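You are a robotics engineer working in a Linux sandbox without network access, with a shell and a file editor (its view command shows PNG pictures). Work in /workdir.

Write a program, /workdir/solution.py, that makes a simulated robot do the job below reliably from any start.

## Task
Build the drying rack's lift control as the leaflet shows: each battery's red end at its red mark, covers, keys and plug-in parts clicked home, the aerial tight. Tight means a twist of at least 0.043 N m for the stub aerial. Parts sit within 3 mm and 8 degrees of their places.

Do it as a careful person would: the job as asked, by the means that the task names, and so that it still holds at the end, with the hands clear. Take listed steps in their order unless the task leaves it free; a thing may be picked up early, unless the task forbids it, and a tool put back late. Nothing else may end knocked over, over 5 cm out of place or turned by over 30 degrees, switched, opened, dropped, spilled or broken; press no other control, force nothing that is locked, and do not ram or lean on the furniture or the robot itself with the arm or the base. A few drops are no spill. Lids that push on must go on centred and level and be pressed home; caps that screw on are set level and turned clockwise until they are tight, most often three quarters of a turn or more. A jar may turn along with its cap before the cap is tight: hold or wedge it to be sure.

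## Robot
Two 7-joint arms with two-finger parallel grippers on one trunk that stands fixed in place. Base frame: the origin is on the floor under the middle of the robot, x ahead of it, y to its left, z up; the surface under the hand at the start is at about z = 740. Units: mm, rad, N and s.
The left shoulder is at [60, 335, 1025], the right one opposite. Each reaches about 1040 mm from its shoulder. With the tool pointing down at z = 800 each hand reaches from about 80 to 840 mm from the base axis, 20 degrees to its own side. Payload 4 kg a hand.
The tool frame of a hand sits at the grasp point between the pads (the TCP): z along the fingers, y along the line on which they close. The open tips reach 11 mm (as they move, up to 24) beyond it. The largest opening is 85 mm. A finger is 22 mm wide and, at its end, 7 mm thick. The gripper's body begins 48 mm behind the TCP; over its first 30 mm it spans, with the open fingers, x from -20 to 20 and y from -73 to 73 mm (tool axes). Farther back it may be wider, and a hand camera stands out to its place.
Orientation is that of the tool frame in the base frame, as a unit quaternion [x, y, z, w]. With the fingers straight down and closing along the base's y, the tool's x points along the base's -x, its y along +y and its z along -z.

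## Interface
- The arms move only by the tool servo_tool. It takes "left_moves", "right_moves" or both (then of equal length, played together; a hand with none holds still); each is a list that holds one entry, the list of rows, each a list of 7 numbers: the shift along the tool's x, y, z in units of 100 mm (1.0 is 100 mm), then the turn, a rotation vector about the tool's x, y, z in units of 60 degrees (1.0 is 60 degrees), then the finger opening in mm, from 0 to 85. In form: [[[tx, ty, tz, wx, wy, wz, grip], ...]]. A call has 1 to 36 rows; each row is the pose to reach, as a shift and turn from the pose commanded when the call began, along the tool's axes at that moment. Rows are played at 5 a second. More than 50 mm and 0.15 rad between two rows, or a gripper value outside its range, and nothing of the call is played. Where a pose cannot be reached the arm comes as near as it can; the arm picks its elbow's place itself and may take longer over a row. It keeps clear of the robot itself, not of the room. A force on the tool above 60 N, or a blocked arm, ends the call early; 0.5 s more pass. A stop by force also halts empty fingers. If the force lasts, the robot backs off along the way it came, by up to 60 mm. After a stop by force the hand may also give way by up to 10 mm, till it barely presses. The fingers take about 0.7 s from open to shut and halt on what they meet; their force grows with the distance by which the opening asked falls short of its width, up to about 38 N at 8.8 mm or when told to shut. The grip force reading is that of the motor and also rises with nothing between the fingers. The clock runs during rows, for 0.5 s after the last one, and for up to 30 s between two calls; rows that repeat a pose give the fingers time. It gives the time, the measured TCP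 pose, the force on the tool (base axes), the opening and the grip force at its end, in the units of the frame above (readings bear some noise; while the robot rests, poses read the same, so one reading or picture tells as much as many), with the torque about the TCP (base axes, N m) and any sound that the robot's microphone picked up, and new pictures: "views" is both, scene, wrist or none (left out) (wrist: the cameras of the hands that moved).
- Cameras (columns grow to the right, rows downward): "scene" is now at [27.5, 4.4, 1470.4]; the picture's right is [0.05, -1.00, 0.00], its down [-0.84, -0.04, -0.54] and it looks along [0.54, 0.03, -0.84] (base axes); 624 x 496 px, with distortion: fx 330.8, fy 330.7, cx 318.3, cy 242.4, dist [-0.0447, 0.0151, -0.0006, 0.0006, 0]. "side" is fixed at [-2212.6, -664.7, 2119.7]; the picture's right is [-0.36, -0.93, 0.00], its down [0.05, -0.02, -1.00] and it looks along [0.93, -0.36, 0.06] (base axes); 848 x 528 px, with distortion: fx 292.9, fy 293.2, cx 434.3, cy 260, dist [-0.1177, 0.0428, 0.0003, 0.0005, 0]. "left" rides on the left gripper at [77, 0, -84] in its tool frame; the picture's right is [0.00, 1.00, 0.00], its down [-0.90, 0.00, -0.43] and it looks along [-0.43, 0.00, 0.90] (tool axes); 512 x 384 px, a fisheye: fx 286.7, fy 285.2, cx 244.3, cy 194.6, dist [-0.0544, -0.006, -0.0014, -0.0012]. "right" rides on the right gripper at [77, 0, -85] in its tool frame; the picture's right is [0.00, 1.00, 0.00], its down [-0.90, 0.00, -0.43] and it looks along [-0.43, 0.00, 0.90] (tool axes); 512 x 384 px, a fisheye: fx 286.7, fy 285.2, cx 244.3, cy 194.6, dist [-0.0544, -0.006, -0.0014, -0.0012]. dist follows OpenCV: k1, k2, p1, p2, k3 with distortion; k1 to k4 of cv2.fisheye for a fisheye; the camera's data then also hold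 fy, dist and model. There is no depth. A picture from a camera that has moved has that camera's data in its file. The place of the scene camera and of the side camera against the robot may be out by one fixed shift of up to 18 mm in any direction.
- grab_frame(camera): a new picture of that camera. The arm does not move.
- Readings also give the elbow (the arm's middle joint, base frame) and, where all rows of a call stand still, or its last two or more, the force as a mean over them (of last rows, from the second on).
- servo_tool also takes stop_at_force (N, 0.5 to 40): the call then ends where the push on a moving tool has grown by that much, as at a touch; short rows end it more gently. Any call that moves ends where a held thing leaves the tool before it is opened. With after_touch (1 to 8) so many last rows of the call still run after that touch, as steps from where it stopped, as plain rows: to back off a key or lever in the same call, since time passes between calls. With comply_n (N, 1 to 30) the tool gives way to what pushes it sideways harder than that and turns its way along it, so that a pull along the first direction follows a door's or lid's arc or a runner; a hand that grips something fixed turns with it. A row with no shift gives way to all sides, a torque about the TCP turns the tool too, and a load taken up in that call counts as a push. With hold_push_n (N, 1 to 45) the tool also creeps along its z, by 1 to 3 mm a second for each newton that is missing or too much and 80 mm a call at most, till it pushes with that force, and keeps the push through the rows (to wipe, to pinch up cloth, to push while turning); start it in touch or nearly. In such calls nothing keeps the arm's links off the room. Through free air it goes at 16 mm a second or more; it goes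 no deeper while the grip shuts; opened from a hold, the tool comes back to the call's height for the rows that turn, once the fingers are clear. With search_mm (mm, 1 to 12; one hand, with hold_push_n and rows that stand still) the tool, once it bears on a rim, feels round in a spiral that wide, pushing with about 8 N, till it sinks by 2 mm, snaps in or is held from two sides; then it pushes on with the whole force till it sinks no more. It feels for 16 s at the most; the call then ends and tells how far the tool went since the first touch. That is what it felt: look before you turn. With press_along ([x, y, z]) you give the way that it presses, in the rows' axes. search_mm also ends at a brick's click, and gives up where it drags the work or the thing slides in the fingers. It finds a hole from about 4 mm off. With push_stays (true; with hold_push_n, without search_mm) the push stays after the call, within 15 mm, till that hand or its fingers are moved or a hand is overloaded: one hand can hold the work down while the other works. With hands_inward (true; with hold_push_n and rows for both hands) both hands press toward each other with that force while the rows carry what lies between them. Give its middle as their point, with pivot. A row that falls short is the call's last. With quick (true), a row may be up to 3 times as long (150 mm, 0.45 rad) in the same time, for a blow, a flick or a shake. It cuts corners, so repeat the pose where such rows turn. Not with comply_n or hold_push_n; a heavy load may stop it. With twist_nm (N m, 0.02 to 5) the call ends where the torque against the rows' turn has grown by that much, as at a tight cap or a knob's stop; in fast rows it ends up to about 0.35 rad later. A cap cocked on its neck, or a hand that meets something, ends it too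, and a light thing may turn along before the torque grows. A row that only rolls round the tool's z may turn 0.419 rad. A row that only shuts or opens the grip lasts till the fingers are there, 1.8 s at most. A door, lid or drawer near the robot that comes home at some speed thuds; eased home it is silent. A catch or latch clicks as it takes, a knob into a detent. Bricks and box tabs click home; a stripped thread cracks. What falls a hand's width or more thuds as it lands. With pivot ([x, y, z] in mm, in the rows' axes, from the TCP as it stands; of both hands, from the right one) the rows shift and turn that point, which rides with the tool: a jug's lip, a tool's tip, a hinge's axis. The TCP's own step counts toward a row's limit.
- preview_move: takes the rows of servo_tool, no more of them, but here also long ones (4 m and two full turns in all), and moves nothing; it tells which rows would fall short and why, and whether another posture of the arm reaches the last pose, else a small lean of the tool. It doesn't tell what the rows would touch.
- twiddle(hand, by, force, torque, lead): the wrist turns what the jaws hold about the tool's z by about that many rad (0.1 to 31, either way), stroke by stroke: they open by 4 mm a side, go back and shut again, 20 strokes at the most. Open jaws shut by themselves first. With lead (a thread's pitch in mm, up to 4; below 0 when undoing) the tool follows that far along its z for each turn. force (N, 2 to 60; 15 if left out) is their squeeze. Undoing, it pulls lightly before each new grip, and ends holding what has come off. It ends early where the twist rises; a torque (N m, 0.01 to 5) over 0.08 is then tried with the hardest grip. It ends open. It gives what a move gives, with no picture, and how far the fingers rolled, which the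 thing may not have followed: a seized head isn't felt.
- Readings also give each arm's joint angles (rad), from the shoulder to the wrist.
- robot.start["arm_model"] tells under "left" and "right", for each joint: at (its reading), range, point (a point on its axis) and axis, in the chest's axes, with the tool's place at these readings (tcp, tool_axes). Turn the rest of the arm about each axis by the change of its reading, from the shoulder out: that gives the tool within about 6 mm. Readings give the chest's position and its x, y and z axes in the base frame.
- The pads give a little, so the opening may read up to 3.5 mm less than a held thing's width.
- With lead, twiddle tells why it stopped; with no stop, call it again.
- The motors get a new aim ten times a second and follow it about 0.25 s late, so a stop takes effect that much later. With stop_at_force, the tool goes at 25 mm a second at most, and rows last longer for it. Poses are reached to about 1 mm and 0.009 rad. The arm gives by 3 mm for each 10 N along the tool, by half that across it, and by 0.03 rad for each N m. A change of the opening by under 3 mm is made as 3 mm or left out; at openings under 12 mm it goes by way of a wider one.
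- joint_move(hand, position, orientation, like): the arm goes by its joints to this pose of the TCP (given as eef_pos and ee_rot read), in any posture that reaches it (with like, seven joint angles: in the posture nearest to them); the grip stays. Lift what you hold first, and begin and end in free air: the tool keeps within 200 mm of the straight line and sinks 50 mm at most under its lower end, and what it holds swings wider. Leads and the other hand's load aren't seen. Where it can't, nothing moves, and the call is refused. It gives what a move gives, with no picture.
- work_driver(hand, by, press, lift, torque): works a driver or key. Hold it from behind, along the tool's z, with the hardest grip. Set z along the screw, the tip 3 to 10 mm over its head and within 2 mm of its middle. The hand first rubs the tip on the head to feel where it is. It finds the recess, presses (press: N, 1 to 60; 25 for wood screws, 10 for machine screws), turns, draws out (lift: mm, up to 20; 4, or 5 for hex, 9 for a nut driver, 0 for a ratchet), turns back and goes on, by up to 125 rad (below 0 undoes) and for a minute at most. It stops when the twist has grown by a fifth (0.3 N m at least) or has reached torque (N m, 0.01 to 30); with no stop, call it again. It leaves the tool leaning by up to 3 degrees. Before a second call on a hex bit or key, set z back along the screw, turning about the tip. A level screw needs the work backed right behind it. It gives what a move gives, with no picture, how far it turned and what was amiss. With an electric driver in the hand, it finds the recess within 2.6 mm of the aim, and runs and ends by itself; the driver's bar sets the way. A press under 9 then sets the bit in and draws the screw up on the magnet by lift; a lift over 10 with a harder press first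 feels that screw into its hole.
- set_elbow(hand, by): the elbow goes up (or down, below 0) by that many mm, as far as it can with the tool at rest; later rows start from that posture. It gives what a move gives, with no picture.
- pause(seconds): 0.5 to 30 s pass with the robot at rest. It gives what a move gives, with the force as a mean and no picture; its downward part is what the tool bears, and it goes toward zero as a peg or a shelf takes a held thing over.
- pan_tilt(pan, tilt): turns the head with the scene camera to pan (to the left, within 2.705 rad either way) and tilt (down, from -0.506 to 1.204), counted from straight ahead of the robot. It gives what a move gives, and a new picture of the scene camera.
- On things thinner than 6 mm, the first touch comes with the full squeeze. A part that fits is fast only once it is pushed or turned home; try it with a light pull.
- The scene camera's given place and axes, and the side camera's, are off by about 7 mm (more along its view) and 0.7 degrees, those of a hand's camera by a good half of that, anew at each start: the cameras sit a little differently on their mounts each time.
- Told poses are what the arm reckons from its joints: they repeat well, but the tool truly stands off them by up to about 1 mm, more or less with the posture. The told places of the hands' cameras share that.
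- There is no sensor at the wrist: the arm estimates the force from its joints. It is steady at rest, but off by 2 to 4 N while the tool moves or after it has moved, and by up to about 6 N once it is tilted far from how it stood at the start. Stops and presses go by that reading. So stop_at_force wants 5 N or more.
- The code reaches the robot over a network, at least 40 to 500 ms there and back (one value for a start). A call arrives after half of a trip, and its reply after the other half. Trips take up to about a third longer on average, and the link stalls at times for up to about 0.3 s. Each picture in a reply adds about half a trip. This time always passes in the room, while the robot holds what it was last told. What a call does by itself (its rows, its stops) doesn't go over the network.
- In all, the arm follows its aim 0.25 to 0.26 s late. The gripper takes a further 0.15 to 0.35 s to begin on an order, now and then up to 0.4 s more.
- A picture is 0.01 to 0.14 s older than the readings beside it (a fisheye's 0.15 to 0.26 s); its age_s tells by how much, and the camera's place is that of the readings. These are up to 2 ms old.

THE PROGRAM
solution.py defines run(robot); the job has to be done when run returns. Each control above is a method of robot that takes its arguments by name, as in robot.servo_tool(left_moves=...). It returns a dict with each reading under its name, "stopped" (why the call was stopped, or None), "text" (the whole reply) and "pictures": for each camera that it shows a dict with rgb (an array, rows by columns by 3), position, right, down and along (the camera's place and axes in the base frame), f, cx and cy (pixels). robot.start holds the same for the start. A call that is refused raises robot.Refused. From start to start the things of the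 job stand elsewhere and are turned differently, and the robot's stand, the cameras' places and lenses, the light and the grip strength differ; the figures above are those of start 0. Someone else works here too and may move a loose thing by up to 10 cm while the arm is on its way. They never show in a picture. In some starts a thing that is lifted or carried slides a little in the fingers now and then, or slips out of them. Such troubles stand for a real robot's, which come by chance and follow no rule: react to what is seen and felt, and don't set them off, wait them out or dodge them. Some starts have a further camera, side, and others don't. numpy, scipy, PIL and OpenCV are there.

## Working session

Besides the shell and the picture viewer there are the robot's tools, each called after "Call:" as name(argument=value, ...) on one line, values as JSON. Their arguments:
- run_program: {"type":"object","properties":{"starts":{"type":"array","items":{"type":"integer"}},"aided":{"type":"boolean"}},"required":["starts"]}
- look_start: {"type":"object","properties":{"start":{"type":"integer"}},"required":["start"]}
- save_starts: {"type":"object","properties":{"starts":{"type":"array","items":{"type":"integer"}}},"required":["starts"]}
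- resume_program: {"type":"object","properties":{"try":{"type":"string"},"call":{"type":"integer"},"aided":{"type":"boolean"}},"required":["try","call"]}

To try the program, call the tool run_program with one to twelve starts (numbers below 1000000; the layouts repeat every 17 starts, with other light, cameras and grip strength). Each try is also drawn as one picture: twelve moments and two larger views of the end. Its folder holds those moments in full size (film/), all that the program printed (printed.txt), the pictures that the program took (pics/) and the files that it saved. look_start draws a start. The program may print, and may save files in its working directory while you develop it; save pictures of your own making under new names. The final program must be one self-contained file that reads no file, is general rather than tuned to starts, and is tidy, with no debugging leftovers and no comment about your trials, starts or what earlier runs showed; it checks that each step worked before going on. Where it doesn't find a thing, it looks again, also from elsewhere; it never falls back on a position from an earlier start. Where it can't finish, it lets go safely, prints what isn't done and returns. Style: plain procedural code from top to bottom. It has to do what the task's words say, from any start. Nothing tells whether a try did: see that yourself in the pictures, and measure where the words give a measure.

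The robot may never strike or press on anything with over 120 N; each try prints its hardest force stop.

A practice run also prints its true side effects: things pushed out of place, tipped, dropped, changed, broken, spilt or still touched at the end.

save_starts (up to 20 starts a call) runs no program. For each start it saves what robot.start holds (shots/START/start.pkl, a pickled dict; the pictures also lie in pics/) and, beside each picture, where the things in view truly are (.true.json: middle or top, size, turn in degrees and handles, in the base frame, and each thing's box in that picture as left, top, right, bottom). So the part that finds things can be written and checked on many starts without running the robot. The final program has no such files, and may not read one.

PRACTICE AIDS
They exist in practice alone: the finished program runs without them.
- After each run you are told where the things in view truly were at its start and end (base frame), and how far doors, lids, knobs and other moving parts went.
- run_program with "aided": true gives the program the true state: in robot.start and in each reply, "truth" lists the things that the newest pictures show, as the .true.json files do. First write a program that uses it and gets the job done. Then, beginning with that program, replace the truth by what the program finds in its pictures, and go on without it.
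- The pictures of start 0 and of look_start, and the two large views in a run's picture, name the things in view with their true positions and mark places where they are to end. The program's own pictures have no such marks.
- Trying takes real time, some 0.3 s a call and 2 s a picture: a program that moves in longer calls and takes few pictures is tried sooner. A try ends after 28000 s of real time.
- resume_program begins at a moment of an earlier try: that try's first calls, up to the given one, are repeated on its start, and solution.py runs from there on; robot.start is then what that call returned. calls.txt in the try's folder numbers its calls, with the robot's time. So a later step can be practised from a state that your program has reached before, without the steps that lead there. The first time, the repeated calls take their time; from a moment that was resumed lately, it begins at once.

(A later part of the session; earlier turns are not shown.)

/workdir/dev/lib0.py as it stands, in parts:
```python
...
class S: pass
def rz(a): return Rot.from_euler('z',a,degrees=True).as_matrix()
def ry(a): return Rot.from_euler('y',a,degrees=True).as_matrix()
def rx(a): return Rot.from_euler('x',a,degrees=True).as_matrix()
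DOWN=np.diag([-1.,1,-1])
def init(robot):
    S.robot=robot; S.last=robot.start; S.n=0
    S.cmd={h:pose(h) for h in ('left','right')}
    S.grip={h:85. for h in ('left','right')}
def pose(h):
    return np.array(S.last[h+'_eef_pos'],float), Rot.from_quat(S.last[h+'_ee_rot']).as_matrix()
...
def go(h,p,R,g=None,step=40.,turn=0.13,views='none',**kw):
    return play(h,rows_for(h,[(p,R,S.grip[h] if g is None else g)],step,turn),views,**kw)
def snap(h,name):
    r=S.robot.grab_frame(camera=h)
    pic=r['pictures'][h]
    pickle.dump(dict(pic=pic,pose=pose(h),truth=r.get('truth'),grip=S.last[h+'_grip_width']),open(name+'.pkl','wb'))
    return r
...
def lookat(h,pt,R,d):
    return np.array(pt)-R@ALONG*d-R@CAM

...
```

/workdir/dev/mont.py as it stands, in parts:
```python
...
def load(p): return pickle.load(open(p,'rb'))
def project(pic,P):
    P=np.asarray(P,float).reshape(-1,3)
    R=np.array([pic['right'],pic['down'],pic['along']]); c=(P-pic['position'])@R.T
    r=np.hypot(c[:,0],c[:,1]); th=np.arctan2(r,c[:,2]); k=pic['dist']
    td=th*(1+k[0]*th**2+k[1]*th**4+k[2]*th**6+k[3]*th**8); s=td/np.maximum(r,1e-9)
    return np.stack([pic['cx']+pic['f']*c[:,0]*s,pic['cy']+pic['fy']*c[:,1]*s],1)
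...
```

View /tmp/a.png

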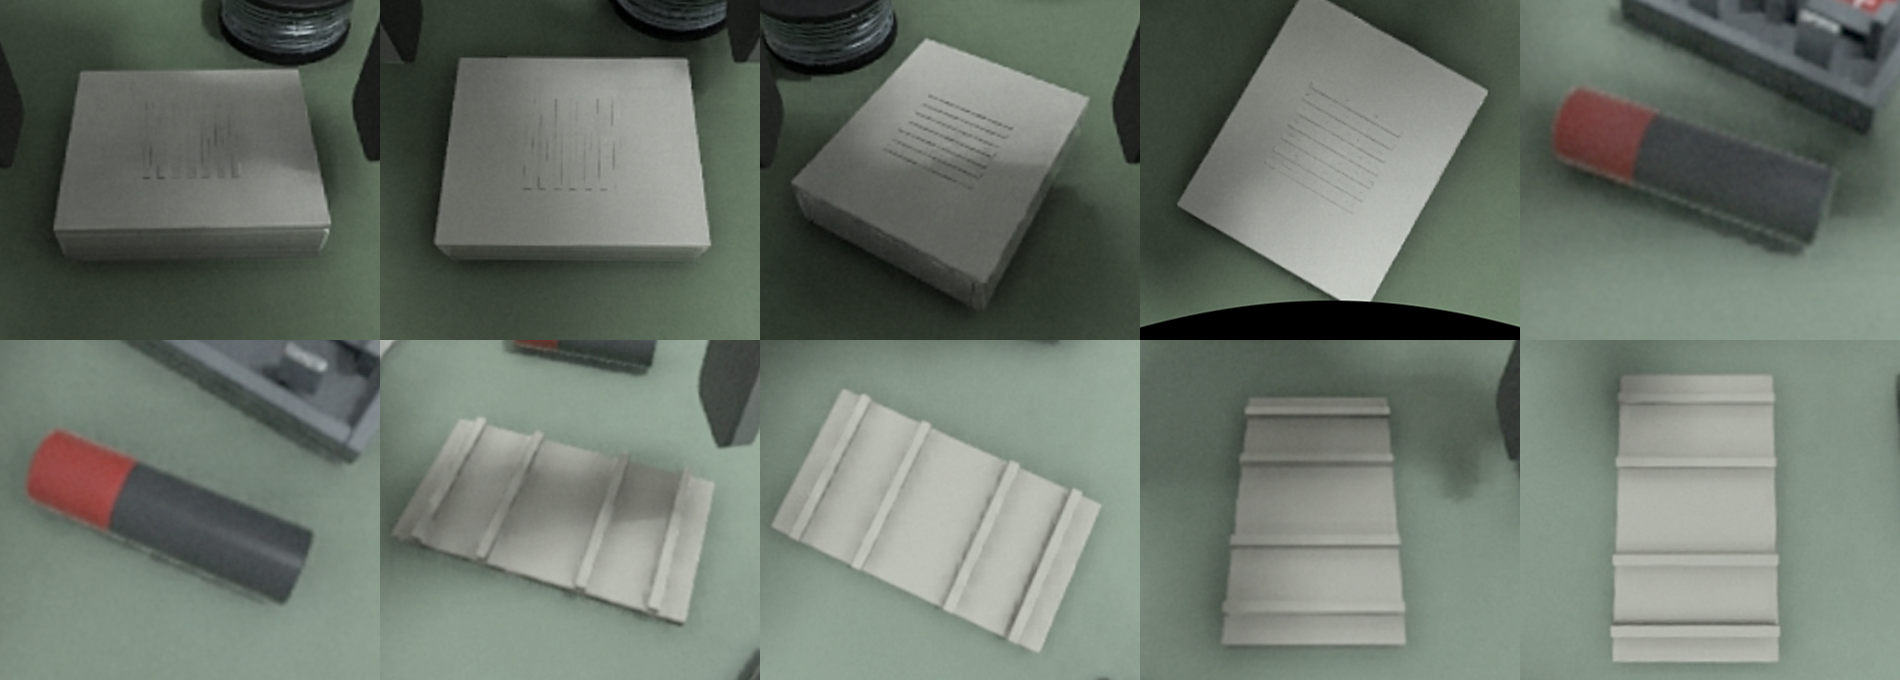

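View /tmp/b.png

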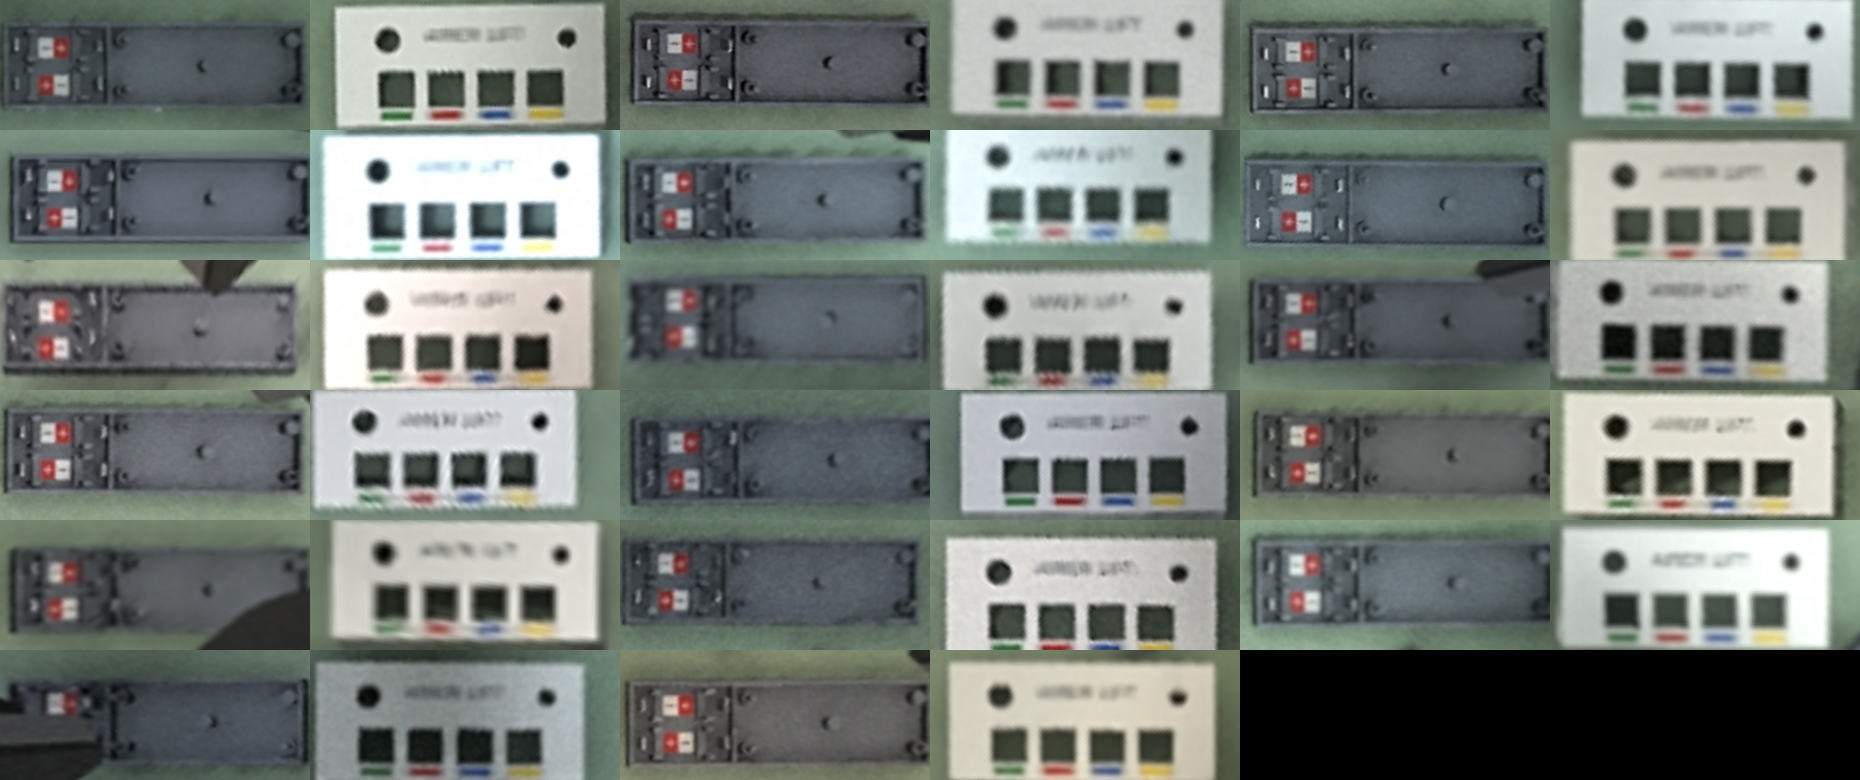

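```bash
cd /workdir; cat > dev/vis.py <<'EOF'
import numpy as np, cv2, pickle, glob
from types import SimpleNamespace as NS
from scipy.spatial.transform import Rotation as Rot

def unit(v): return v/np.maximum(np.linalg.norm(v,axis=-1,keepdims=True),1e-9)
def frame(p=(0,0,0),R=None):
    T=np.eye(4); T[:3,3]=p
    if R is not None: T[:3,:3]=R
    return T
def turn(ax,deg): return Rot.from_euler(ax,deg,degrees=True).as_matrix()
def flat(x,y,z,yaw): return frame((x,y,z),turn('z',yaw))
def apply(T,P): return P@T[:3,:3].T+T[:3,3]
def nudge(d): return frame(d[:3],Rot.from_rotvec(d[3:]).as_matrix())
inv=np.linalg.inv

def rect(x,y,a,b): return np.array([[x-a/2,y-b/2],[x+a/2,y-b/2],[x+a/2,y+b/2],[x-a/2,y+b/2]])
def disc(x,y,d,n=24):
    t=np.arange(n)*2*np.pi/n
    return np.stack([x+d/2*1.004*np.cos(t),y+d/2*1.004*np.sin(t)],1)
def solid(lo,hi,z0,z1,colour,T=None,lines=True):
    n=len(lo); V=np.vstack([np.c_[lo,np.full(n,z0)],np.c_[hi,np.full(n,z1)]]).astype(float)
    i=np.arange(n); j=(i+1)%n
    N=np.vstack([unit(np.cross(V[j]-V[i],V[i+n]-V[i])),[0,0,-1.],[0,0,1.]])
    if T is not None: V=apply(T,V); N=N@T[:3,:3].T
    faces=[[a,b,b+n,a+n] for a,b in zip(i,j)]+[list(i),list(i+n)]
    E=[(a,b,a,n,False) for a,b in zip(i,j)]+[(a+n,b+n,a,n+1,False) for a,b in zip(i,j)]+[(b,b+n,a,b,n>8) for a,b in zip(i,j)]
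    return NS(V=V,N=N,D=np.array([N[k]@V[f[0]] for k,f in enumerate(faces)]),faces=faces,E=E if lines else [],colour=colour,solid=True)
def box(x,y,a,b,z0,z1,colour,**k): return solid(rect(x,y,a,b),rect(x,y,a,b),z0,z1,colour,**k)
def rod(x,y,d,z0,z1,colour,d1=None,**k): return solid(disc(x,y,d),disc(x,y,d1 or d),z0,z1,colour,**k)
def mark(poly,z,colour,T=None,up=1.):
    n=len(poly); V=np.c_[poly,np.full(n,z)].astype(float); N=np.array([[0,0,up]])
    if T is not None: V=apply(T,V); N=N@T[:3,:3].T
    return NS(V=V,N=N,D=N@V[0],faces=[list(range(n))],E=[(a,(a+1)%n,0,0,False) for a in range(n)],colour=colour,solid=False)
def model(pieces,step=2.0):
    P=[];A=[];N1=[];N2=[];SM=[];ID=[]
    for k,s in enumerate(pieces):
        for a,b,f,g,sm in s.E:
            d=s.V[b]-s.V[a]; L=np.linalg.norm(d); n=max(1,int(L/step+0.137))
            for t in (np.arange(n)+.5)/n:
                P.append(s.V[a]+t*d);A.append(d/L);N1.append(s.N[f]);N2.append(s.N[g]);SM.append(sm);ID.append(k)
    return NS(pieces=pieces,P=np.array(P),A=np.array(A),N1=np.array(N1),N2=np.array(N2),smooth=np.array(SM),id=np.array(ID))
def hidden(pieces,eye,P,slack=0.25):
    out=np.zeros(len(P),bool); d=P-eye
    for s in pieces:
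        if not s.solid: continue
        room=(s.D-slack*.3)-s.N@eye; rate=d@s.N.T
        t=room/np.where(np.abs(rate)<1e-9,1e-9,rate)
        out|=np.maximum(np.where(rate<0,t,0).max(1),0)<np.minimum(np.where(rate>=0,t,1).min(1),1-slack/100)
    return out
def visible(m,eye):
    v=unit(eye-m.P); a=(m.N1*v).sum(1); b=(m.N2*v).sum(1)
    ok=np.where(m.smooth,(a>0)!=(b>0),(a>0.02)|(b>0.02))
    i=np.flatnonzero(ok)
    return i[~hidden(m.pieces,eye,m.P[i])]
def lens(pic,c):
    r=np.hypot(c[...,0],c[...,1]); th=np.arctan2(r,c[...,2]); k=pic['dist']; q=th*th
    s=th*(1+q*(k[0]+q*(k[1]+q*(k[2]+q*k[3]))))/np.maximum(r,1e-9)
    return np.stack([pic['cx']+pic['f']*c[...,0]*s,pic['cy']+pic['fy']*c[...,1]*s],-1)
def view(pic,tool=None,grip=85.):
    R=Rot.from_matrix(np.array([pic['right'],pic['down'],pic['along']]).T).as_matrix()
    img=cv2.GaussianBlur(pic['rgb'].astype(np.float32),(0,0),0.6)
    return NS(pic=pic,told=frame(pic['position'],R),img=img,fix=np.eye(4),tool=tool,grip=grip)
def cam(v): return v.told@v.fix
def pixels(v,P,T=None):
    return lens(v.pic,apply(inv(cam(v))@(np.eye(4) if T is None else T),P))
def sample(img,uv):
    return cv2.remap(img,uv[...,0].astype(np.float32),uv[...,1].astype(np.float32),cv2.INTER_CUBIC,borderMode=cv2.BORDER_REPLICATE)
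def inside(v,uv,m=6):
    h,w=v.img.shape[:2]
    return (uv[...,0]>m)&(uv[...,0]<w-m)&(uv[...,1]>m)&(uv[...,1]<h-m)&(np.hypot(uv[...,0]-v.pic['cx'],uv[...,1]-v.pic['cy'])<270)
def tipz(g): return 11+13*np.sqrt(max(0,1-(g/85)**2))
def fingers(g):
    z=tipz(g)
    return [box(0,s*(g/2+8),28,20,-60,z+3,'k') for s in (-1,1)]
def edges(v,m,T,reach,mask=True):
    eye=(inv(T)@cam(v))[:3,3]; i=visible(m,eye)
    if mask and v.tool is not None:
        X=inv(v.tool)
        i=i[~hidden(fingers(v.grip),(X@cam(v))[:3,3],apply(X@T,m.P[i]))]
    uv=pixels(v,m.P[i],T); ok=inside(v,uv); i=i[ok]; uv=uv[ok]
    if len(i)==0: return i,uv,uv,np.zeros(0)
    t=unit(pixels(v,m.P[i]+.2*m.A[i],T)-uv); n=t[:,::-1]*[1,-1]
    s=np.arange(-reach-1,reach+1.01,.5)
    prof=sum(sample(v.img,uv[:,None]+s[None,:,None]*n[:,None]+k*t[:,None]) for k in (-1.2,0,1.2))/3
    g=np.linalg.norm(prof[:,2:]-prof[:,:-2],axis=2); s=s[1:-1]
    peak=(g[:,1:-1]>=g[:,2:])&(g[:,1:-1]>g[:,:-2])
    k=1+np.argmax(peak*np.sqrt(g[:,1:-1])*np.exp(-.5*(s[1:-1]/(.7*reach))**2),1); r=np.arange(len(i))
    a,b,c=g[r,k-1],g[r,k],g[r,k+1]
    off=s[k]+.25*np.clip((a-c)/np.minimum(a-2*b+c,-1e-6),-2,2)
    w=peak[r,k-1]*b**2/(b**2+10.**2)
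    return i,uv+off[:,None]*n,n,w
def draw(v,m,T,c,wmm,W,H,gamma=.7,col=(0,255,255)):
    C=cam(v); c=np.array(c,float); a=c-C[:3,3]; d=np.linalg.norm(a); a/=d
    r=unit(-C[:3,0]+a*(C[:3,0]@a)); dn=np.cross(a,r)
    u,w=np.meshgrid((np.arange(W)-W/2)*wmm/W,(np.arange(H)-H/2)*wmm/W)
    im=sample(v.pic['rgb'][...,::-1].copy(),pixels(v,c+u[...,None]*r+w[...,None]*dn))
    im=(255*(im/255.)**gamma).astype(np.uint8)
    for mm,TT in (zip(m,T) if isinstance(m,list) else [(m,T)]):
        if mm is None: continue
        P=apply(TT,mm.P[visible(mm,(inv(TT)@C)[:3,3])])-C[:3,3]
        for x,y in np.stack([P@r,P@dn],1)*(d/(P@a))[:,None]*W/wmm+[W/2,H/2]:
            if abs(x)<1e4 and abs(y)<1e4: cv2.circle(im,(int(x*16),int(y*16)),14,col,-1,cv2.LINE_AA,4)
    return im
def grid(ims,n):
    ims=list(ims)
    while len(ims)%n: ims.append(ims[0]*0)
    return np.vstack([np.hstack(ims[i:i+n]) for i in range(0,len(ims),n)])
def loadv(f):
    d=pickle.load(open(f,'rb')); v=view(d['pic'],frame(*d['pose']),d['grip']); v.truth=d['truth']; v.name=f
    return v

def adjust(items,x0,setx,reaches,prior=None,verbose=False,c=0.6):
    """generic: setx(x) -> list of (view,model,T)"""
    x=np.array(x0,float)
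    for reach in reaches:
        L=setx(x); obs=[edges(v,m,T,reach) for v,m,T in L]
        def res(x):
            out=[]
            for (v,m,T),(i,q,n,w) in zip(setx(x,lazy=True),obs):
                out.append(((pixels(v,m.P[i],T)-q)*n).sum(1))
            return np.concatenate(out)
        W=np.concatenate([o[3] for o in obs]); r0=res(x)
        J=np.stack([(res(x+np.eye(len(x))[k]*1e-3)-r0)/1e-3 for k in range(len(x))],1)
        d=np.zeros(len(x)); pr=np.zeros(len(x)) if prior is None else 1/np.array(prior)**2
        for it in range(8):
            r=r0+J@d; w=W/(1+(r/max(c,reach/5))**2)
            H=(J*w[:,None]).T@J+np.diag(pr+1e-4)
            d=-np.linalg.solve(H,(J*w[:,None]).T@r0+pr*(x-x0))
        x=x+d
        if verbose: print(reach,len(r),'med',np.round(np.median(np.abs(r[W>.5])),3))
    setx(x)
    return x,np.sqrt(np.diag(np.linalg.inv(H)))
EOF
cat > dev/cal1.py <<'EOF'
import sys; sys.path.insert(0,'/workdir/dev')
from vis import *
np.set_printoptions(precision=2,suppress=True,linewidth=160)
V=[loadv(f) for f in sorted(glob.glob('runs/004_start0/plate*'))]
def plate(p):
    ps=[box(0,0,130,58,-p['h'],0,'w')]
    for k in range(4):
        x=p['kx']+(k-1.5)*p['pitch']
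        ps+=[mark(rect(x,p['ky'],p['kw'],p['kw']),0,'k'),mark(rect(x,p['my'],p['mw'],p['mh']),0,'k')]
    ps+=[mark(disc(p['ax'],p['ay'],p['ad']),0,'k'),mark(disc(p['wx'],p['wy'],p['wd']),0,'k')]
    return model(ps)
p0=dict(h=16,kx=0.,pitch=24,ky=-11,kw=18,my=-24.5,mw=15,mh=3.5,ax=-40,ay=13,ad=11.5,wx=47,wy=13,wd=8.5)
keys=list(p0); cache={}
def setx(x,lazy=False,free=True):
    F=nudge(np.r_[x[:3],np.radians(x[3:6])]); T=flat(*x[6:10])
    p=dict(zip(keys,x[10:])); k=tuple(x[10:])
    if k not in cache: cache[k]=plate(p)
    for v in V: v.fix=F
    return [(v,cache[k],T) for v in V]
x=np.r_[np.zeros(6),486,-63,757,-39,list(p0.values())]
L=setx(x); cv2.imwrite('/tmp/b.png',grid([draw(v,m,T,T[:3,3],160,600,450) for v,m,T in L[:6]],3))
x,sd=adjust(None,x,setx,[14,14,10,8,6],prior=[3]*3+[.5]*3+[2]*4+[.01]*len(keys),verbose=True)
print(x)
x,sd=adjust(None,x,setx,[8,6,4,3,3,2],prior=[3]*3+[.5]*3+[2]*4+[3]*len(keys),verbose=True)
print(x[:10],sd[:10]); print({k:round(float(a),2) for k,a in zip(keys,x[10:])})
L=setx(x); cv2.imwrite('/tmp/a.png',grid([draw(v,m,T,T[:3,3],160,600,450) for v,m,T in L[:6]],3))
EOF
time python3 dev/cal1.py
```

```text
14 3498 med 0.929
14 3416 med 0.656
10 3401 med 0.614
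8 3404 med 0.597
6 3407 med 0.573
[ -3.25   1.16  -1.65  -0.46   0.04  -0.08 485.57 -62.54 764.77 -38.68  16.     0.01  24.   -11.03  18.   -24.49  15.     3.51 -40.    13.    11.5   47.
  13.     8.5 ]
8 3414 med 0.528
6 3442 med 0.496
4 3444 med 0.469
3 3445 med 0.445
3 3456 med 0.436
2 3457 med 0.41
[ -3.43   2.45  -4.03  -0.5    0.13  -0.06 485.68 -62.25 767.67 -38.68] [0.14 0.71 1.48 0.04 0.06 0.02 0.03 0.03 1.64 0.03]
{'h': 15.72, 'kx': 0.16, 'pitch': 23.95, 'ky': -11.52, 'kw': 17.91, 'my': -24.36, 'mw': 15.62, 'mh': 4.2, 'ax': -39.8, 'ay': 12.45, 'ad': 12.22, 'wx': 47.09, 'wy': 12.44, 'wd': 8.86}
real	0m1.871s
user	0m2.628s
sys	0m0.254s
```

View /tmp/a.png

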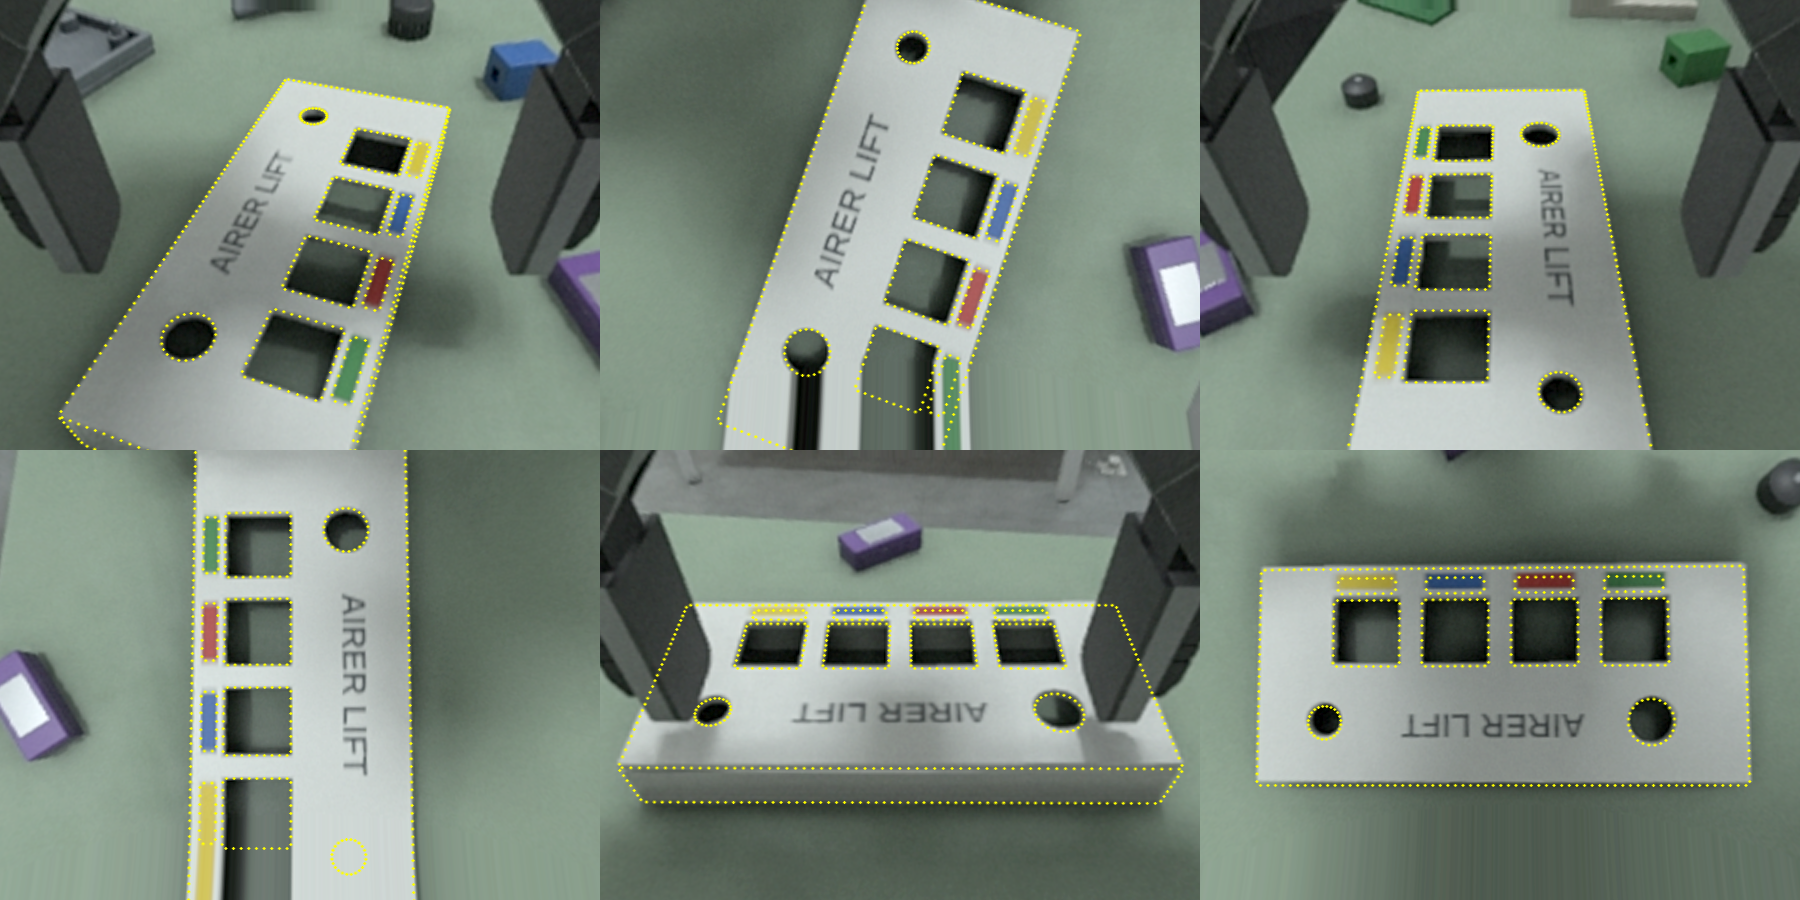

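```bash
cd /workdir; cat dev/lib0.py > solution.py; cat >> solution.py <<'EOF'
def run(robot):
    init(robot); S.truth=robot.start['truth']
    def log(h,tag): print(tag,np.round(pose(h)[0],2),np.round(pose(h)[0]-S.cmd[h][0],2),S.last[h+'_contact_force'],S.last[h+'_moment'],S.last[h+'_grip_width'],S.last[h+'_finger_force'],S.last['clock'])
    c=np.array(T('control face plate')['centre'])+[0,0,8]
    go('right',[400,-420,1050],DOWN)
    for h,yaws in (('left',(10,90,170)),('right',(0,-80,-160))):
        go(h,[480,-30,950],rz(yaws[0])@DOWN)
        k=0
        for yaw in yaws:
            for (a,b,d) in ((0,0,230),(25,0,170),(0,22,175),(0,-22,175),(-20,0,170)):
                R=rz(yaw)@ry(a)@rx(b)@DOWN
                p=lookat(h,c,R,d)+R[:,0]*-20
                if p[2]<805: p[2]=805
                go(h,p,R); snap(h,'cal_%s_%02d'%(h,k)); k+=1
        go(h,[450,-30,900],rz(yaws[1])@DOWN)
        spot=[430,5] if h=='left' else [520,-130]
        R=rz(45 if h=='left' else -45)@DOWN
        go(h,spot+[830],R)
        for g in (85,70,58,40,28,16,0):
            go(h,spot+[830],R,g); S.last=robot.pause(seconds=0.8); snap(h,'fing_%s_%02d'%(h,g)); log(h,'open %d'%g)
        if h=='left':
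            for g in (0,16,28):
                go(h,spot+[775],R,g); S.last=robot.pause(seconds=0.8); log(h,'above')
                go(h,spot+[752],R,g,step=1.5,stop_at_force=6); log(h,'touch %d'%g)
                go(h,S.cmd[h][0]+[0,0,10],R); log(h,'up'); S.cmd[h]=pose(h)
            go(h,spot+[830],R,85)
            for i in range(5): go(h,S.cmd[h][0],R); log(h,'still')
            for i in range(8): go(h,S.cmd[h][0]+[0.25,0,0],R); log(h,'x+')
            for i in range(6): go(h,S.cmd[h][0]+[0,0,-2],R); log(h,'z-')
            for i in range(4): go(h,S.cmd[h][0]+[0,0,10*(-1)**i],R); log(h,'z+-')
            go(h,[450,50,1000],rz(20)@DOWN); go(h,[380,230,1000],rz(20)@DOWN)
    h='right'
    go(h,[430,-100,1000],rz(-20)@DOWN)
    for j,(g,yl) in enumerate(((85,0),(16,0),(16,90),(85,90),(58,90),(0,90))):
        go('left',[380,200,950],rz(yl)@DOWN,g)
        R=rz(90)@ry(-65)@DOWN
        if j==0:
            print(robot.preview_move(right_moves=[[[0,0,0,0,0,0,85]]]))
        R=rx(65)@DOWN
        go(h,[410,20,1000],R,85); snap(h,'hand_%d'%j); print('other',pose('left'))
        pickle.dump((pose('left'),S.last['left_grip_width']),open('hand_%d_left.pk'%j,'wb'))
EOF
```

```text
(no output)
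```

Call:
run_program(starts=[0], aided=true)

```text
start 0: the program ran to its end; ended at 199 s after 167 calls; force stops 0; side effects: none; picture: runs/005_start0/film.png
truly, at the start (base frame, mm): control back shell middle [583.0, 55.0, 748.0], turned -52.0 degrees; battery middle [371.0, 180.0, 747.0], turned 112.0 degrees; battery middle [501.0, 151.0, 747.0], turned 48.0 degrees; circuit board middle [327.0, 49.0, 753.0], turned -59.0 degrees; radio module middle [442.0, -130.0, 745.0], turned -6.0 degrees; buzzer middle [385.0, -53.0, 745.0], turned 7.0 degrees; control face plate middle [486.0, -63.0, 749.0], turned -39.0 degrees; battery cover middle [743.0, -134.0, 749.0], turned 75.0 degrees; dimmer wheel middle [598.0, -154.0, 747.0], turned 104.0 degrees; stub aerial middle [642.0, -104.0, 748.0], turned 97.0 degrees; green key cap middle [455.0, 63.0, 748.0], turned 70.0 degrees; red key cap middle [715.0, -35.0, 748.0], turned 31.0 degrees; blue key cap middle [541.0, -172.0, 748.0], turned -97.0 degrees; yellow key cap middle [564.0, -251.0, 748.0], turned -38.0 degrees; control leaflet middle [678.0, 140.0, 887.0], turned -45.0 degrees; battery rest middle [444.0, 189.0, 743.0], turned -45.0 degrees
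truly, at the end (base frame, mm): control back shell middle [583.0, 55.0, 748.0], turned -52.0 degrees; battery middle [371.0, 180.0, 747.0], turned 112.0 degrees; battery middle [501.0, 151.0, 747.0], turned 48.0 degrees; circuit board middle [327.0, 49.0, 753.0], turned -59.0 degrees; radio module middle [442.0, -130.0, 745.0], turned -6.0 degrees; buzzer middle [385.0, -53.0, 745.0], turned 7.0 degrees; control face plate middle [491.0, -69.0, 749.0], turned -40.0 degrees; battery cover middle [743.0, -134.0, 749.0], turned 75.0 degrees; dimmer wheel middle [598.0, -154.0, 747.0], turned 104.0 degrees; stub aerial middle [642.0, -104.0, 748.0], turned 97.0 degrees; green key cap middle [455.0, 63.0, 748.0], turned 70.0 degrees; red key cap middle [715.0, -35.0, 748.0], turned 31.0 degrees; blue key cap middle [541.0, -172.0, 748.0], turned -97.0 degrees; yellow key cap middle [564.0, -251.0, 748.0], turned -38.0 degrees; battery rest middle [444.0, 189.0, 743.0], turned -45.0 degrees; board rest middle [378.0, 109.0, 744.0], turned -44.0 degrees
.0, -134.0, 749.0], 'size': [69.0, 58.0, 18.0], 'yaw': 75.0, 'tilt': 0, 'foot_top_z': [740.0, 757.0]}, {'name': 'dimmer wheel', 'centre': [598.0, -154.0, 747.0], 'size': [20.0, 20.0, 15.0], 'yaw': 104.0, 'tilt': 0, 'foot_top_z': [740.0, 755.0]}, {'name': 'stub aerial', 'centre': [642.0, -104.0, 748.0], 'size': [19.0, 19.0, 48.0], 'yaw': 97.0, 'tilt': 99, 'foot_top_z': [734.0, 761.0]}, {'name': 'green key cap', 'centre': [455.0, 63.0, 748.0], 'size': [16.0, 16.0, 21.0], 'yaw': 70.0, 'tilt': 90, 'foot_top_z': [740.0, 756.0]}, {'name': 'red key cap', 'centre': [715.0, -35.0, 748.0], 'size': [16.0, 16.0, 21.0], 'yaw': 31.0, 'tilt': 90, 'foot_top_z': [740.0, 756.0]}, {'name': 'blue key cap', 'centre': [541.0, -172.0, 748.0], 'size':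 [16.0, 16.0, 21.0], 'yaw': -97.0, 'tilt': 90, 'foot_top_z': [740.0, 756.0]}, {'name': 'yellow key cap', 'centre': [564.0, -251.0, 748.0], 'size': [16.0, 16.0, 21.0], 'yaw': -38.0, 'tilt': 90, 'foot_top_z': [740.0, 756.0]}, {'name': 'battery rest', 'centre': [444.0, 189.0, 743.0], 'size': [44.0, 80.0, 7.0], 'yaw': -45.0, 'tilt': 0, 'foot_top_z': [740.0, 747.0]}, {'name': 'board rest', 'centre': [378.0, 109.0, 744.0], 'size': [78.0, 60.0, 8.0], 'yaw': -44.0, 'tilt': 0, 'foot_top_z': [740.0, 748.0]}], 'pictures': {}}
other (array([380.1, 200. , 949.7]), array([[-0.999984  , -0.00400396, -0.00399596],
       [-0.00399596,  0.99999   , -0.00200798],
       [ 0.00400396, -0.00199198, -0.99999   ]]))
other (array([380. , 200. , 949.6]), array([[-0.999974  , -0.00400594, -0.00599592],
       [-0.00399394,  0.99999   , -0.00201197],
       [ 0.00600392, -0.00198797, -0.99998   ]]))
other (array([380.9, 199.6, 950. ]), array([[ 9.00263777e-06, -9.99990997e-01, -4.24324327e-03],
       [-9.99990997e-01,  9.00263777e-06, -4.24324327e-03],
       [ 4.24324327e-03,  4.24324327e-03, -9.99981995e-01]]))
other (array([380.9, 199.6, 949.9]), array([[ 9.00263777e-06, -9.99990997e-01, -4.24324327e-03],
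       [-9.99990997e-01,  9.00263777e-06, -4.24324327e-03],
       [ 4.24324327e-03,  4.24324327e-03, -9.99981995e-01]]))
other (array([380.9, 199.6, 949.9]), array([[ 9.00263777e-06, -9.99990997e-01, -4.24324327e-03],
       [-9.99990997e-01,  9.00263777e-06, -4.24324327e-03],
       [ 4.24324327e-03,  4.24324327e-03, -9.99981995e-01]]))
other (array([380.9, 199.6, 949.9]), array([[ 9.00263777e-06, -9.99990997e-01, -4.24324327e-03],
       [-9.99990997e-01,  9.00263777e-06, -4.24324327e-03],
       [ 4.24324327e-03,  4.24324327e-03, -9.99981995e-01]]))
```

```bash
cd /workdir; grep -v "^ \[" runs/005_start0/printed.txt | cut -c1-330 | head -60
```

```text
open 85 [429.7   4.7 830.3] [-0.3 -0.3  0.3] [-0.4, 2.0, -0.4] [-0.29, 0.03, -0.06] 85.2 0.0 45.3
open 70 [429.7   4.7 830.3] [-0.3 -0.3  0.3] [-0.5, 2.1, -0.4] [-0.33, 0.01, -0.05] 70.3 0.0 48.4
open 58 [429.7   4.7 830.3] [-0.3 -0.3  0.3] [-0.3, 2.0, -0.5] [-0.31, 0.04, -0.07] 58.3 0.2 51.6
open 40 [429.7   4.7 830.3] [-0.3 -0.3  0.3] [-0.4, 2.1, -0.4] [-0.31, 0.03, -0.06] 40.3 0.1 55.0
open 28 [429.7   4.7 830.3] [-0.3 -0.3  0.3] [-0.4, 2.1, -0.5] [-0.36, 0.03, -0.05] 28.3 0.0 58.2
open 16 [429.7   4.7 830.3] [-0.3 -0.3  0.3] [-0.3, 2.1, -0.4] [-0.3, 0.05, -0.06] 16.3 0.0 61.3
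open 0 [429.7   4.7 830.3] [-0.3 -0.3  0.3] [-0.2, 2.0, -0.4] [-0.32, 0.04, -0.06] 0.0 27.7 64.5
above [429.8   4.9 775.4] [-0.2 -0.1  0.4] [-0.6, -1.0, 0.9] [0.16, -0.11, 0.0] 0.0 28.2 67.5
stopped stopped in row 11 (left hand): the force on the tool changed by as much as was asked; the commanded pose now lies on the row's line, as far along as the tool got
touch 0 [429.5   4.8 763.8] [0. 0. 0.] [1.5, 0.9, 0.8] [-0.2, 0.32, 0.1] 0.0 28.1 70.5
up [430.2   5.1 773.9] [0.7 0.3 0.1] [0.8, -2.6, -0.7] [0.27, 0.17, 0.06] 0.0 27.9 71.4
above [429.9   4.5 774.9] [-0.1 -0.5 -0.1] [-1.1, 0.2, -1.6] [-0.11, -0.13, 0.09] 16.1 0.1 74.3
stopped stopped in row 10 (left hand): the force on the tool changed by as much as was asked; the commanded pose now lies on the row's line, as far along as the tool got
touch 16 [429.4   4.4 764.2] [0. 0. 0.] [0.0, -0.1, 0.5] [-0.05, 0.11, 0.04] 16.1 0.0 77.0
up [429.9   5.1 774.1] [ 0.5  0.7 -0.1] [-0.1, 1.0, -0.4] [-0.27, -0.13, 0.04] 16.1 0.0 78.0
above [429.3   4.9 775. ] [-0.7 -0.1  0. ] [-1.1, 0.1, 1.5] [-0.11, -0.17, 0.06] 28.1 0.0 80.9
stopped stopped in row 12 (left hand): the force on the tool changed by as much as was asked; the commanded pose now lies on the row's line, as far along as the tool got
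touch 28 [429.4   4.7 763.5] [0. 0. 0.] [-1.3, 0.1, 2.0] [-0.08, -0.19, 0.04] 28.1 0.0 84.0
up [429.6   4.7 773.6] [0.2 0.  0.1] [-0.2, 0.5, 1.2] [-0.21, -0.06, 0.03] 28.1 0.0 85.0
still [430.4   5.1 829.8] [ 0.4  0.1 -0.2] [-0.9, -0.8, -1.1] [0.02, -0.14, 0.01] 84.7 0.0 87.5
still [430.4   5.  829.9] [ 0.4  0.  -0.1] [-1.0, -0.8, -1.2] [0.0, -0.15, -0.01] 84.7 0.1 88.4
still [430.4   5.1 829.9] [ 0.4  0.1 -0.1] [-0.9, -0.9, -1.1] [0.01, -0.1, -0.01] 84.7 0.0 89.3
still [430.4   5.  829.9] [ 0.4  0.  -0.1] [-1.1, -0.8, -1.1] [-0.02, -0.13, 0.01] 84.7 0.1 90.3
still [430.4   5.1 829.9] [ 0.4  0.1 -0.1] [-0.9, -0.8, -1.2] [0.01, -0.12, -0.01] 84.7 0.1 91.2
x+ [430.4   5.1 829.9] [ 0.15  0.1  -0.1 ] [-1.0, -0.7, -1.1] [-0.01, -0.16, 0.0] 84.7 0.1 92.1
x+ [431.    5.2 829.8] [ 0.5  0.2 -0.2] [-2.1, -1.4, 0.1] [0.07, -0.25, 0.04] 84.7 0.0 93.1
x+ [431.    5.1 829.9] [ 0.25  0.1  -0.1 ] [-1.9, -1.5, 0.1] [0.09, -0.23, 0.04] 84.7 0.0 94.0
x+ [431.    5.1 829.9] [ 0.   0.1 -0.1] [-1.9, -1.5, 0.1] [0.09, -0.25, 0.04] 84.7 0.1 94.9
x+ [431.    5.1 829.9] [-0.25  0.1  -0.1 ] [-2.0, -1.6, -0.1] [0.1, -0.23, 0.04] 84.7 0.1 95.8
x+ [432.    5.2 829.8] [ 0.5  0.2 -0.2] [-0.1, 1.0, -1.3] [-0.28, 0.01, 0.07] 84.7 0.1 96.8
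x+ [432.    5.2 829.9] [ 0.25  0.2  -0.1 ] [0.0, 1.0, -1.2] [-0.27, 0.03, 0.07] 84.7 0.0 97.7
x+ [432.    5.2 829.9] [ 0.   0.2 -0.1] [-0.1, 0.9, -1.2] [-0.26, 0.04, 0.07] 84.7 0.1 98.6
z- [432.    5.  827.7] [ 0.   0.  -0.3] [-0.1, 1.3, 0.2] [-0.27, 0.03, 0.09] 84.7 0.1 99.5
z- [432.3   4.9 825.9] [ 0.3 -0.1 -0.1] [-0.5, -1.2, -0.3] [0.07, -0.06, 0.04] 84.7 0.1 100.5
z- [432.3   4.9 823.4] [ 0.3 -0.1 -0.6] [0.1, 1.2, -1.0] [-0.26, 0.05, 0.11] 84.7 0.1 101.4
z- [432.3   5.1 821.6] [ 0.3  0.1 -0.4] [-0.3, 0.2, -0.3] [-0.07, -0.01, 0.08] 84.7 0.1 102.3
z- [432.1   4.9 819.6] [ 0.1 -0.1 -0.4] [0.0, 0.1, -0.7] [-0.13, 0.07, 0.08] 84.7 0.1 103.2
z- [432.1   5.  817.5] [ 0.1  0.  -0.5] [-0.6, 1.1, 0.2] [-0.23, -0.08, 0.11] 84.7 0.1 104.2
z+- [432.9   5.5 827.9] [ 0.9  0.5 -0.1] [-0.8, 0.0, -1.2] [-0.06, 0.02, 0.03] 84.7 0.0 105.1
z+- [432.1   4.8 818.2] [ 0.1 -0.2  0.2] [-0.1, 2.0, 1.7] [-0.34, 0.08, 0.07] 84.7 0.0 106.0
z+- [432.7   4.9 827.7] [ 0.7 -0.1 -0.3] [-0.3, 0.4, -1.9] [-0.14, -0.02, 0.06] 84.7 0.1 106.9
z+- [432.5   4.6 818.1] [ 0.5 -0.4  0.1] [-0.4, 1.2, -0.1] [-0.29, -0.13, 0.05] 84.7 0.0 107.8
open 85 [ 520.1 -129.5  830.5] [0.1 0.5 0.5] [1.1, 1.3, 1.3] [-0.2, 0.04, 0.07] 85.2 0.1 156.7
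open 70 [ 520.1 -129.5  830.5] [0.1 0.5 0.5] [1.1, 1.3, 1.2] [-0.21, 0.04, 0.06] 70.3 0.1 159.8
open 58 [ 520.1 -129.5  830.5] [0.1 0.5 0.5] [1.0, 1.3, 1.3] [-0.21, 0.03, 0.06] 58.1 0.1 162.9
open 40 [ 520.1 -129.5  830.5] [0.1 0.5 0.5] [1.0, 1.4, 1.3] [-0.22, 0.03, 0.07] 40.1 0.0 166.1
open 28 [ 520.1 -129.5  830.5] [0.1 0.5 0.5] [1.1, 1.4, 1.3] [-0.21, 0.05, 0.07] 28.1 0.1 169.2
open 16 [ 520.1 -129.5  830.5] [0.1 0.5 0.5] [1.0, 1.3, 1.3] [-0.22, 0.04, 0.06] 16.1 0.1 172.7
open 0 [ 520.1 -129.6  830.5] [0.1 0.4 0.5] [1.1, 1.3, 1.2] [-0.21, 0.06, 0.07] 0.0 28.2 175.8
{'stopped': None, 'text': 'every row is in reach', 'every row is in reach': '', 'truth': [{'name': 'control back shell', 'centre': [583.0, 55.0, 748.0], 'size': [200.0, 58.0, 17.0], 'yaw': -52.0, 'tilt': 0, 'foot_top_z': [740.0, 757.0]}, {'name': 'battery', 'centre': [371.0, 180.0, 747.0], 'size': [50.0, 14.0, 14.0], 'yaw': 112.
other (array([380.1, 200. , 949.7]), array([[-0.999984  , -0.00400396, -0.00399596],
       [-0.00399596,  0.99999   , -0.00200798],
       [ 0.00400396, -0.00199198, -0.99999   ]]))
other (array([380. , 200. , 949.6]), array([[-0.999974  , -0.00400594, -0.00599592],
       [-0.00399394,  0.99999   , -0.00201197],
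       [ 0.00600392, -0.00198797, -0.99998   ]]))
other (array([380.9, 199.6, 950. ]), array([[ 9.00263777e-06, -9.99990997e-01, -4.24324327e-03],
       [-9.99990997e-01,  9.00263777e-06, -4.24324327e-03],
       [ 4.24324327e-03,  4.24324327e-03, -9.99981995e-01]]))
other (array([380.9, 199.6, 949.9]), array([[ 9.00263777e-06, -9.99990997e-01, -4.24324327e-03],
```

```bash
cd /workdir; python3 -c "
import sys; sys.path.insert(0,'dev')
from vis import *
D='runs/005_start0/'
for f in sorted(glob.glob(D+'cal*pkl')):
    v=loadv(f); t=[x for x in v.truth if 'plate' in x['name']][0]; print(f[-12:-4],t['centre'],t['yaw'],v.tool[:3,3].round(), end=' | ')
cv2.imwrite('/tmp/a.png',grid([cv2.resize((255*(loadv(D+'hand_%d.pkl'%j).pic['rgb'][...,::-1]/255)**.6).astype(np.uint8),None,fx=1.2,fy=1.2) for j in range(6)],3))
cv2.imwrite('/tmp/b.png',grid([cv2.resize((255*(loadv(D+'fing_left_%02d.pkl'%j).pic['rgb'][150:,:,::-1]/255)**.5).astype(np.uint8),None,fx=1.8,fy=1.8,interpolation=cv2.INTER_CUBIC) for j in (85,58,40,28,16,0)],2))
"
```

```text
_left_00 [486.0, -63.0, 749.0] -39.0 [485. -64. 881.] | _left_01 [486.0, -63.0, 749.0] -39.0 [536. -55. 810.] | _left_02 [486.0, -63.0, 749.0] -39.0 [512. -87. 825.] | _left_03 [486.0, -63.0, 749.0] -39.0 [502. -32. 825.] | _left_04 [486.0, -63.0, 749.0] -39.0 [486. -63. 831.] | _left_05 [486.0, -63.0, 749.0] -39.0 [486. -65. 881.] | _left_06 [486.0, -63.0, 749.0] -39.0 [485. -13. 811.] | _left_07 [486.0, -63.0, 749.0] -39.0 [514. -41. 826.] | _left_08 [486.0, -63.0, 749.0] -39.0 [458. -41. 826.] | _left_09 [486.0, -63.0, 749.0] -39.0 [485. -64. 831.] | _left_10 [486.0, -63.0, 749.0] -39.0 [488. -64. 881.] | _left_11 [486.0, -63.0, 749.0] -39.0 [436. -55. 811.] | _left_12 [486.0, -63.0, 749.0] -39.0 [469. -32. 825.] | _left_13 [486.0, -63.0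, 749.0] -39.0 [460. -86. 826.] | _left_14 [486.0, -63.0, 749.0] -39.0 [487. -63. 832.] | right_00 [491.0, -69.0, 749.0] -40.0 [485. -63. 881.] | right_01 [491.0, -69.0, 749.0] -40.0 [538. -62. 811.] | right_02 [491.0, -69.0, 749.0] -40.0 [508. -91. 826.] | right_03 [491.0, -69.0, 749.0] -40.0 [509. -35. 827.] | right_04 [491.0, -69.0, 749.0] -40.0 [485. -63. 831.] | right_05 [491.0, -69.0, 749.0] -40.0 [486. -61. 882.] | right_06 [491.0, -69.0, 749.0] -40.0 [ 495. -112.  810.] | right_07 [491.0, -69.0, 749.0] -40.0 [462. -89. 826.] | right_08 [491.0, -69.0, 749.0] -40.0 [517. -79. 826.] | right_09 [491.0, -69.0, 749.0] -40.0 [486. -62. 831.] | right_10 [491.0, -69.0, 749.0] -40.0 [488. -62. 881.] | right_11 [491.0, -69.0, 749.0] -40.0 [437. -80. 810.] | right_12 [491.0, -69.0, 749.0] -40.0 [456. -45. 827.] | right_13 [491.0, -69.0, 749.0] -40.0 [475. -96. 826.] | right_14 [491.0, -69.0, 749.0] -40.0 [488. -62. 831.] | 
```

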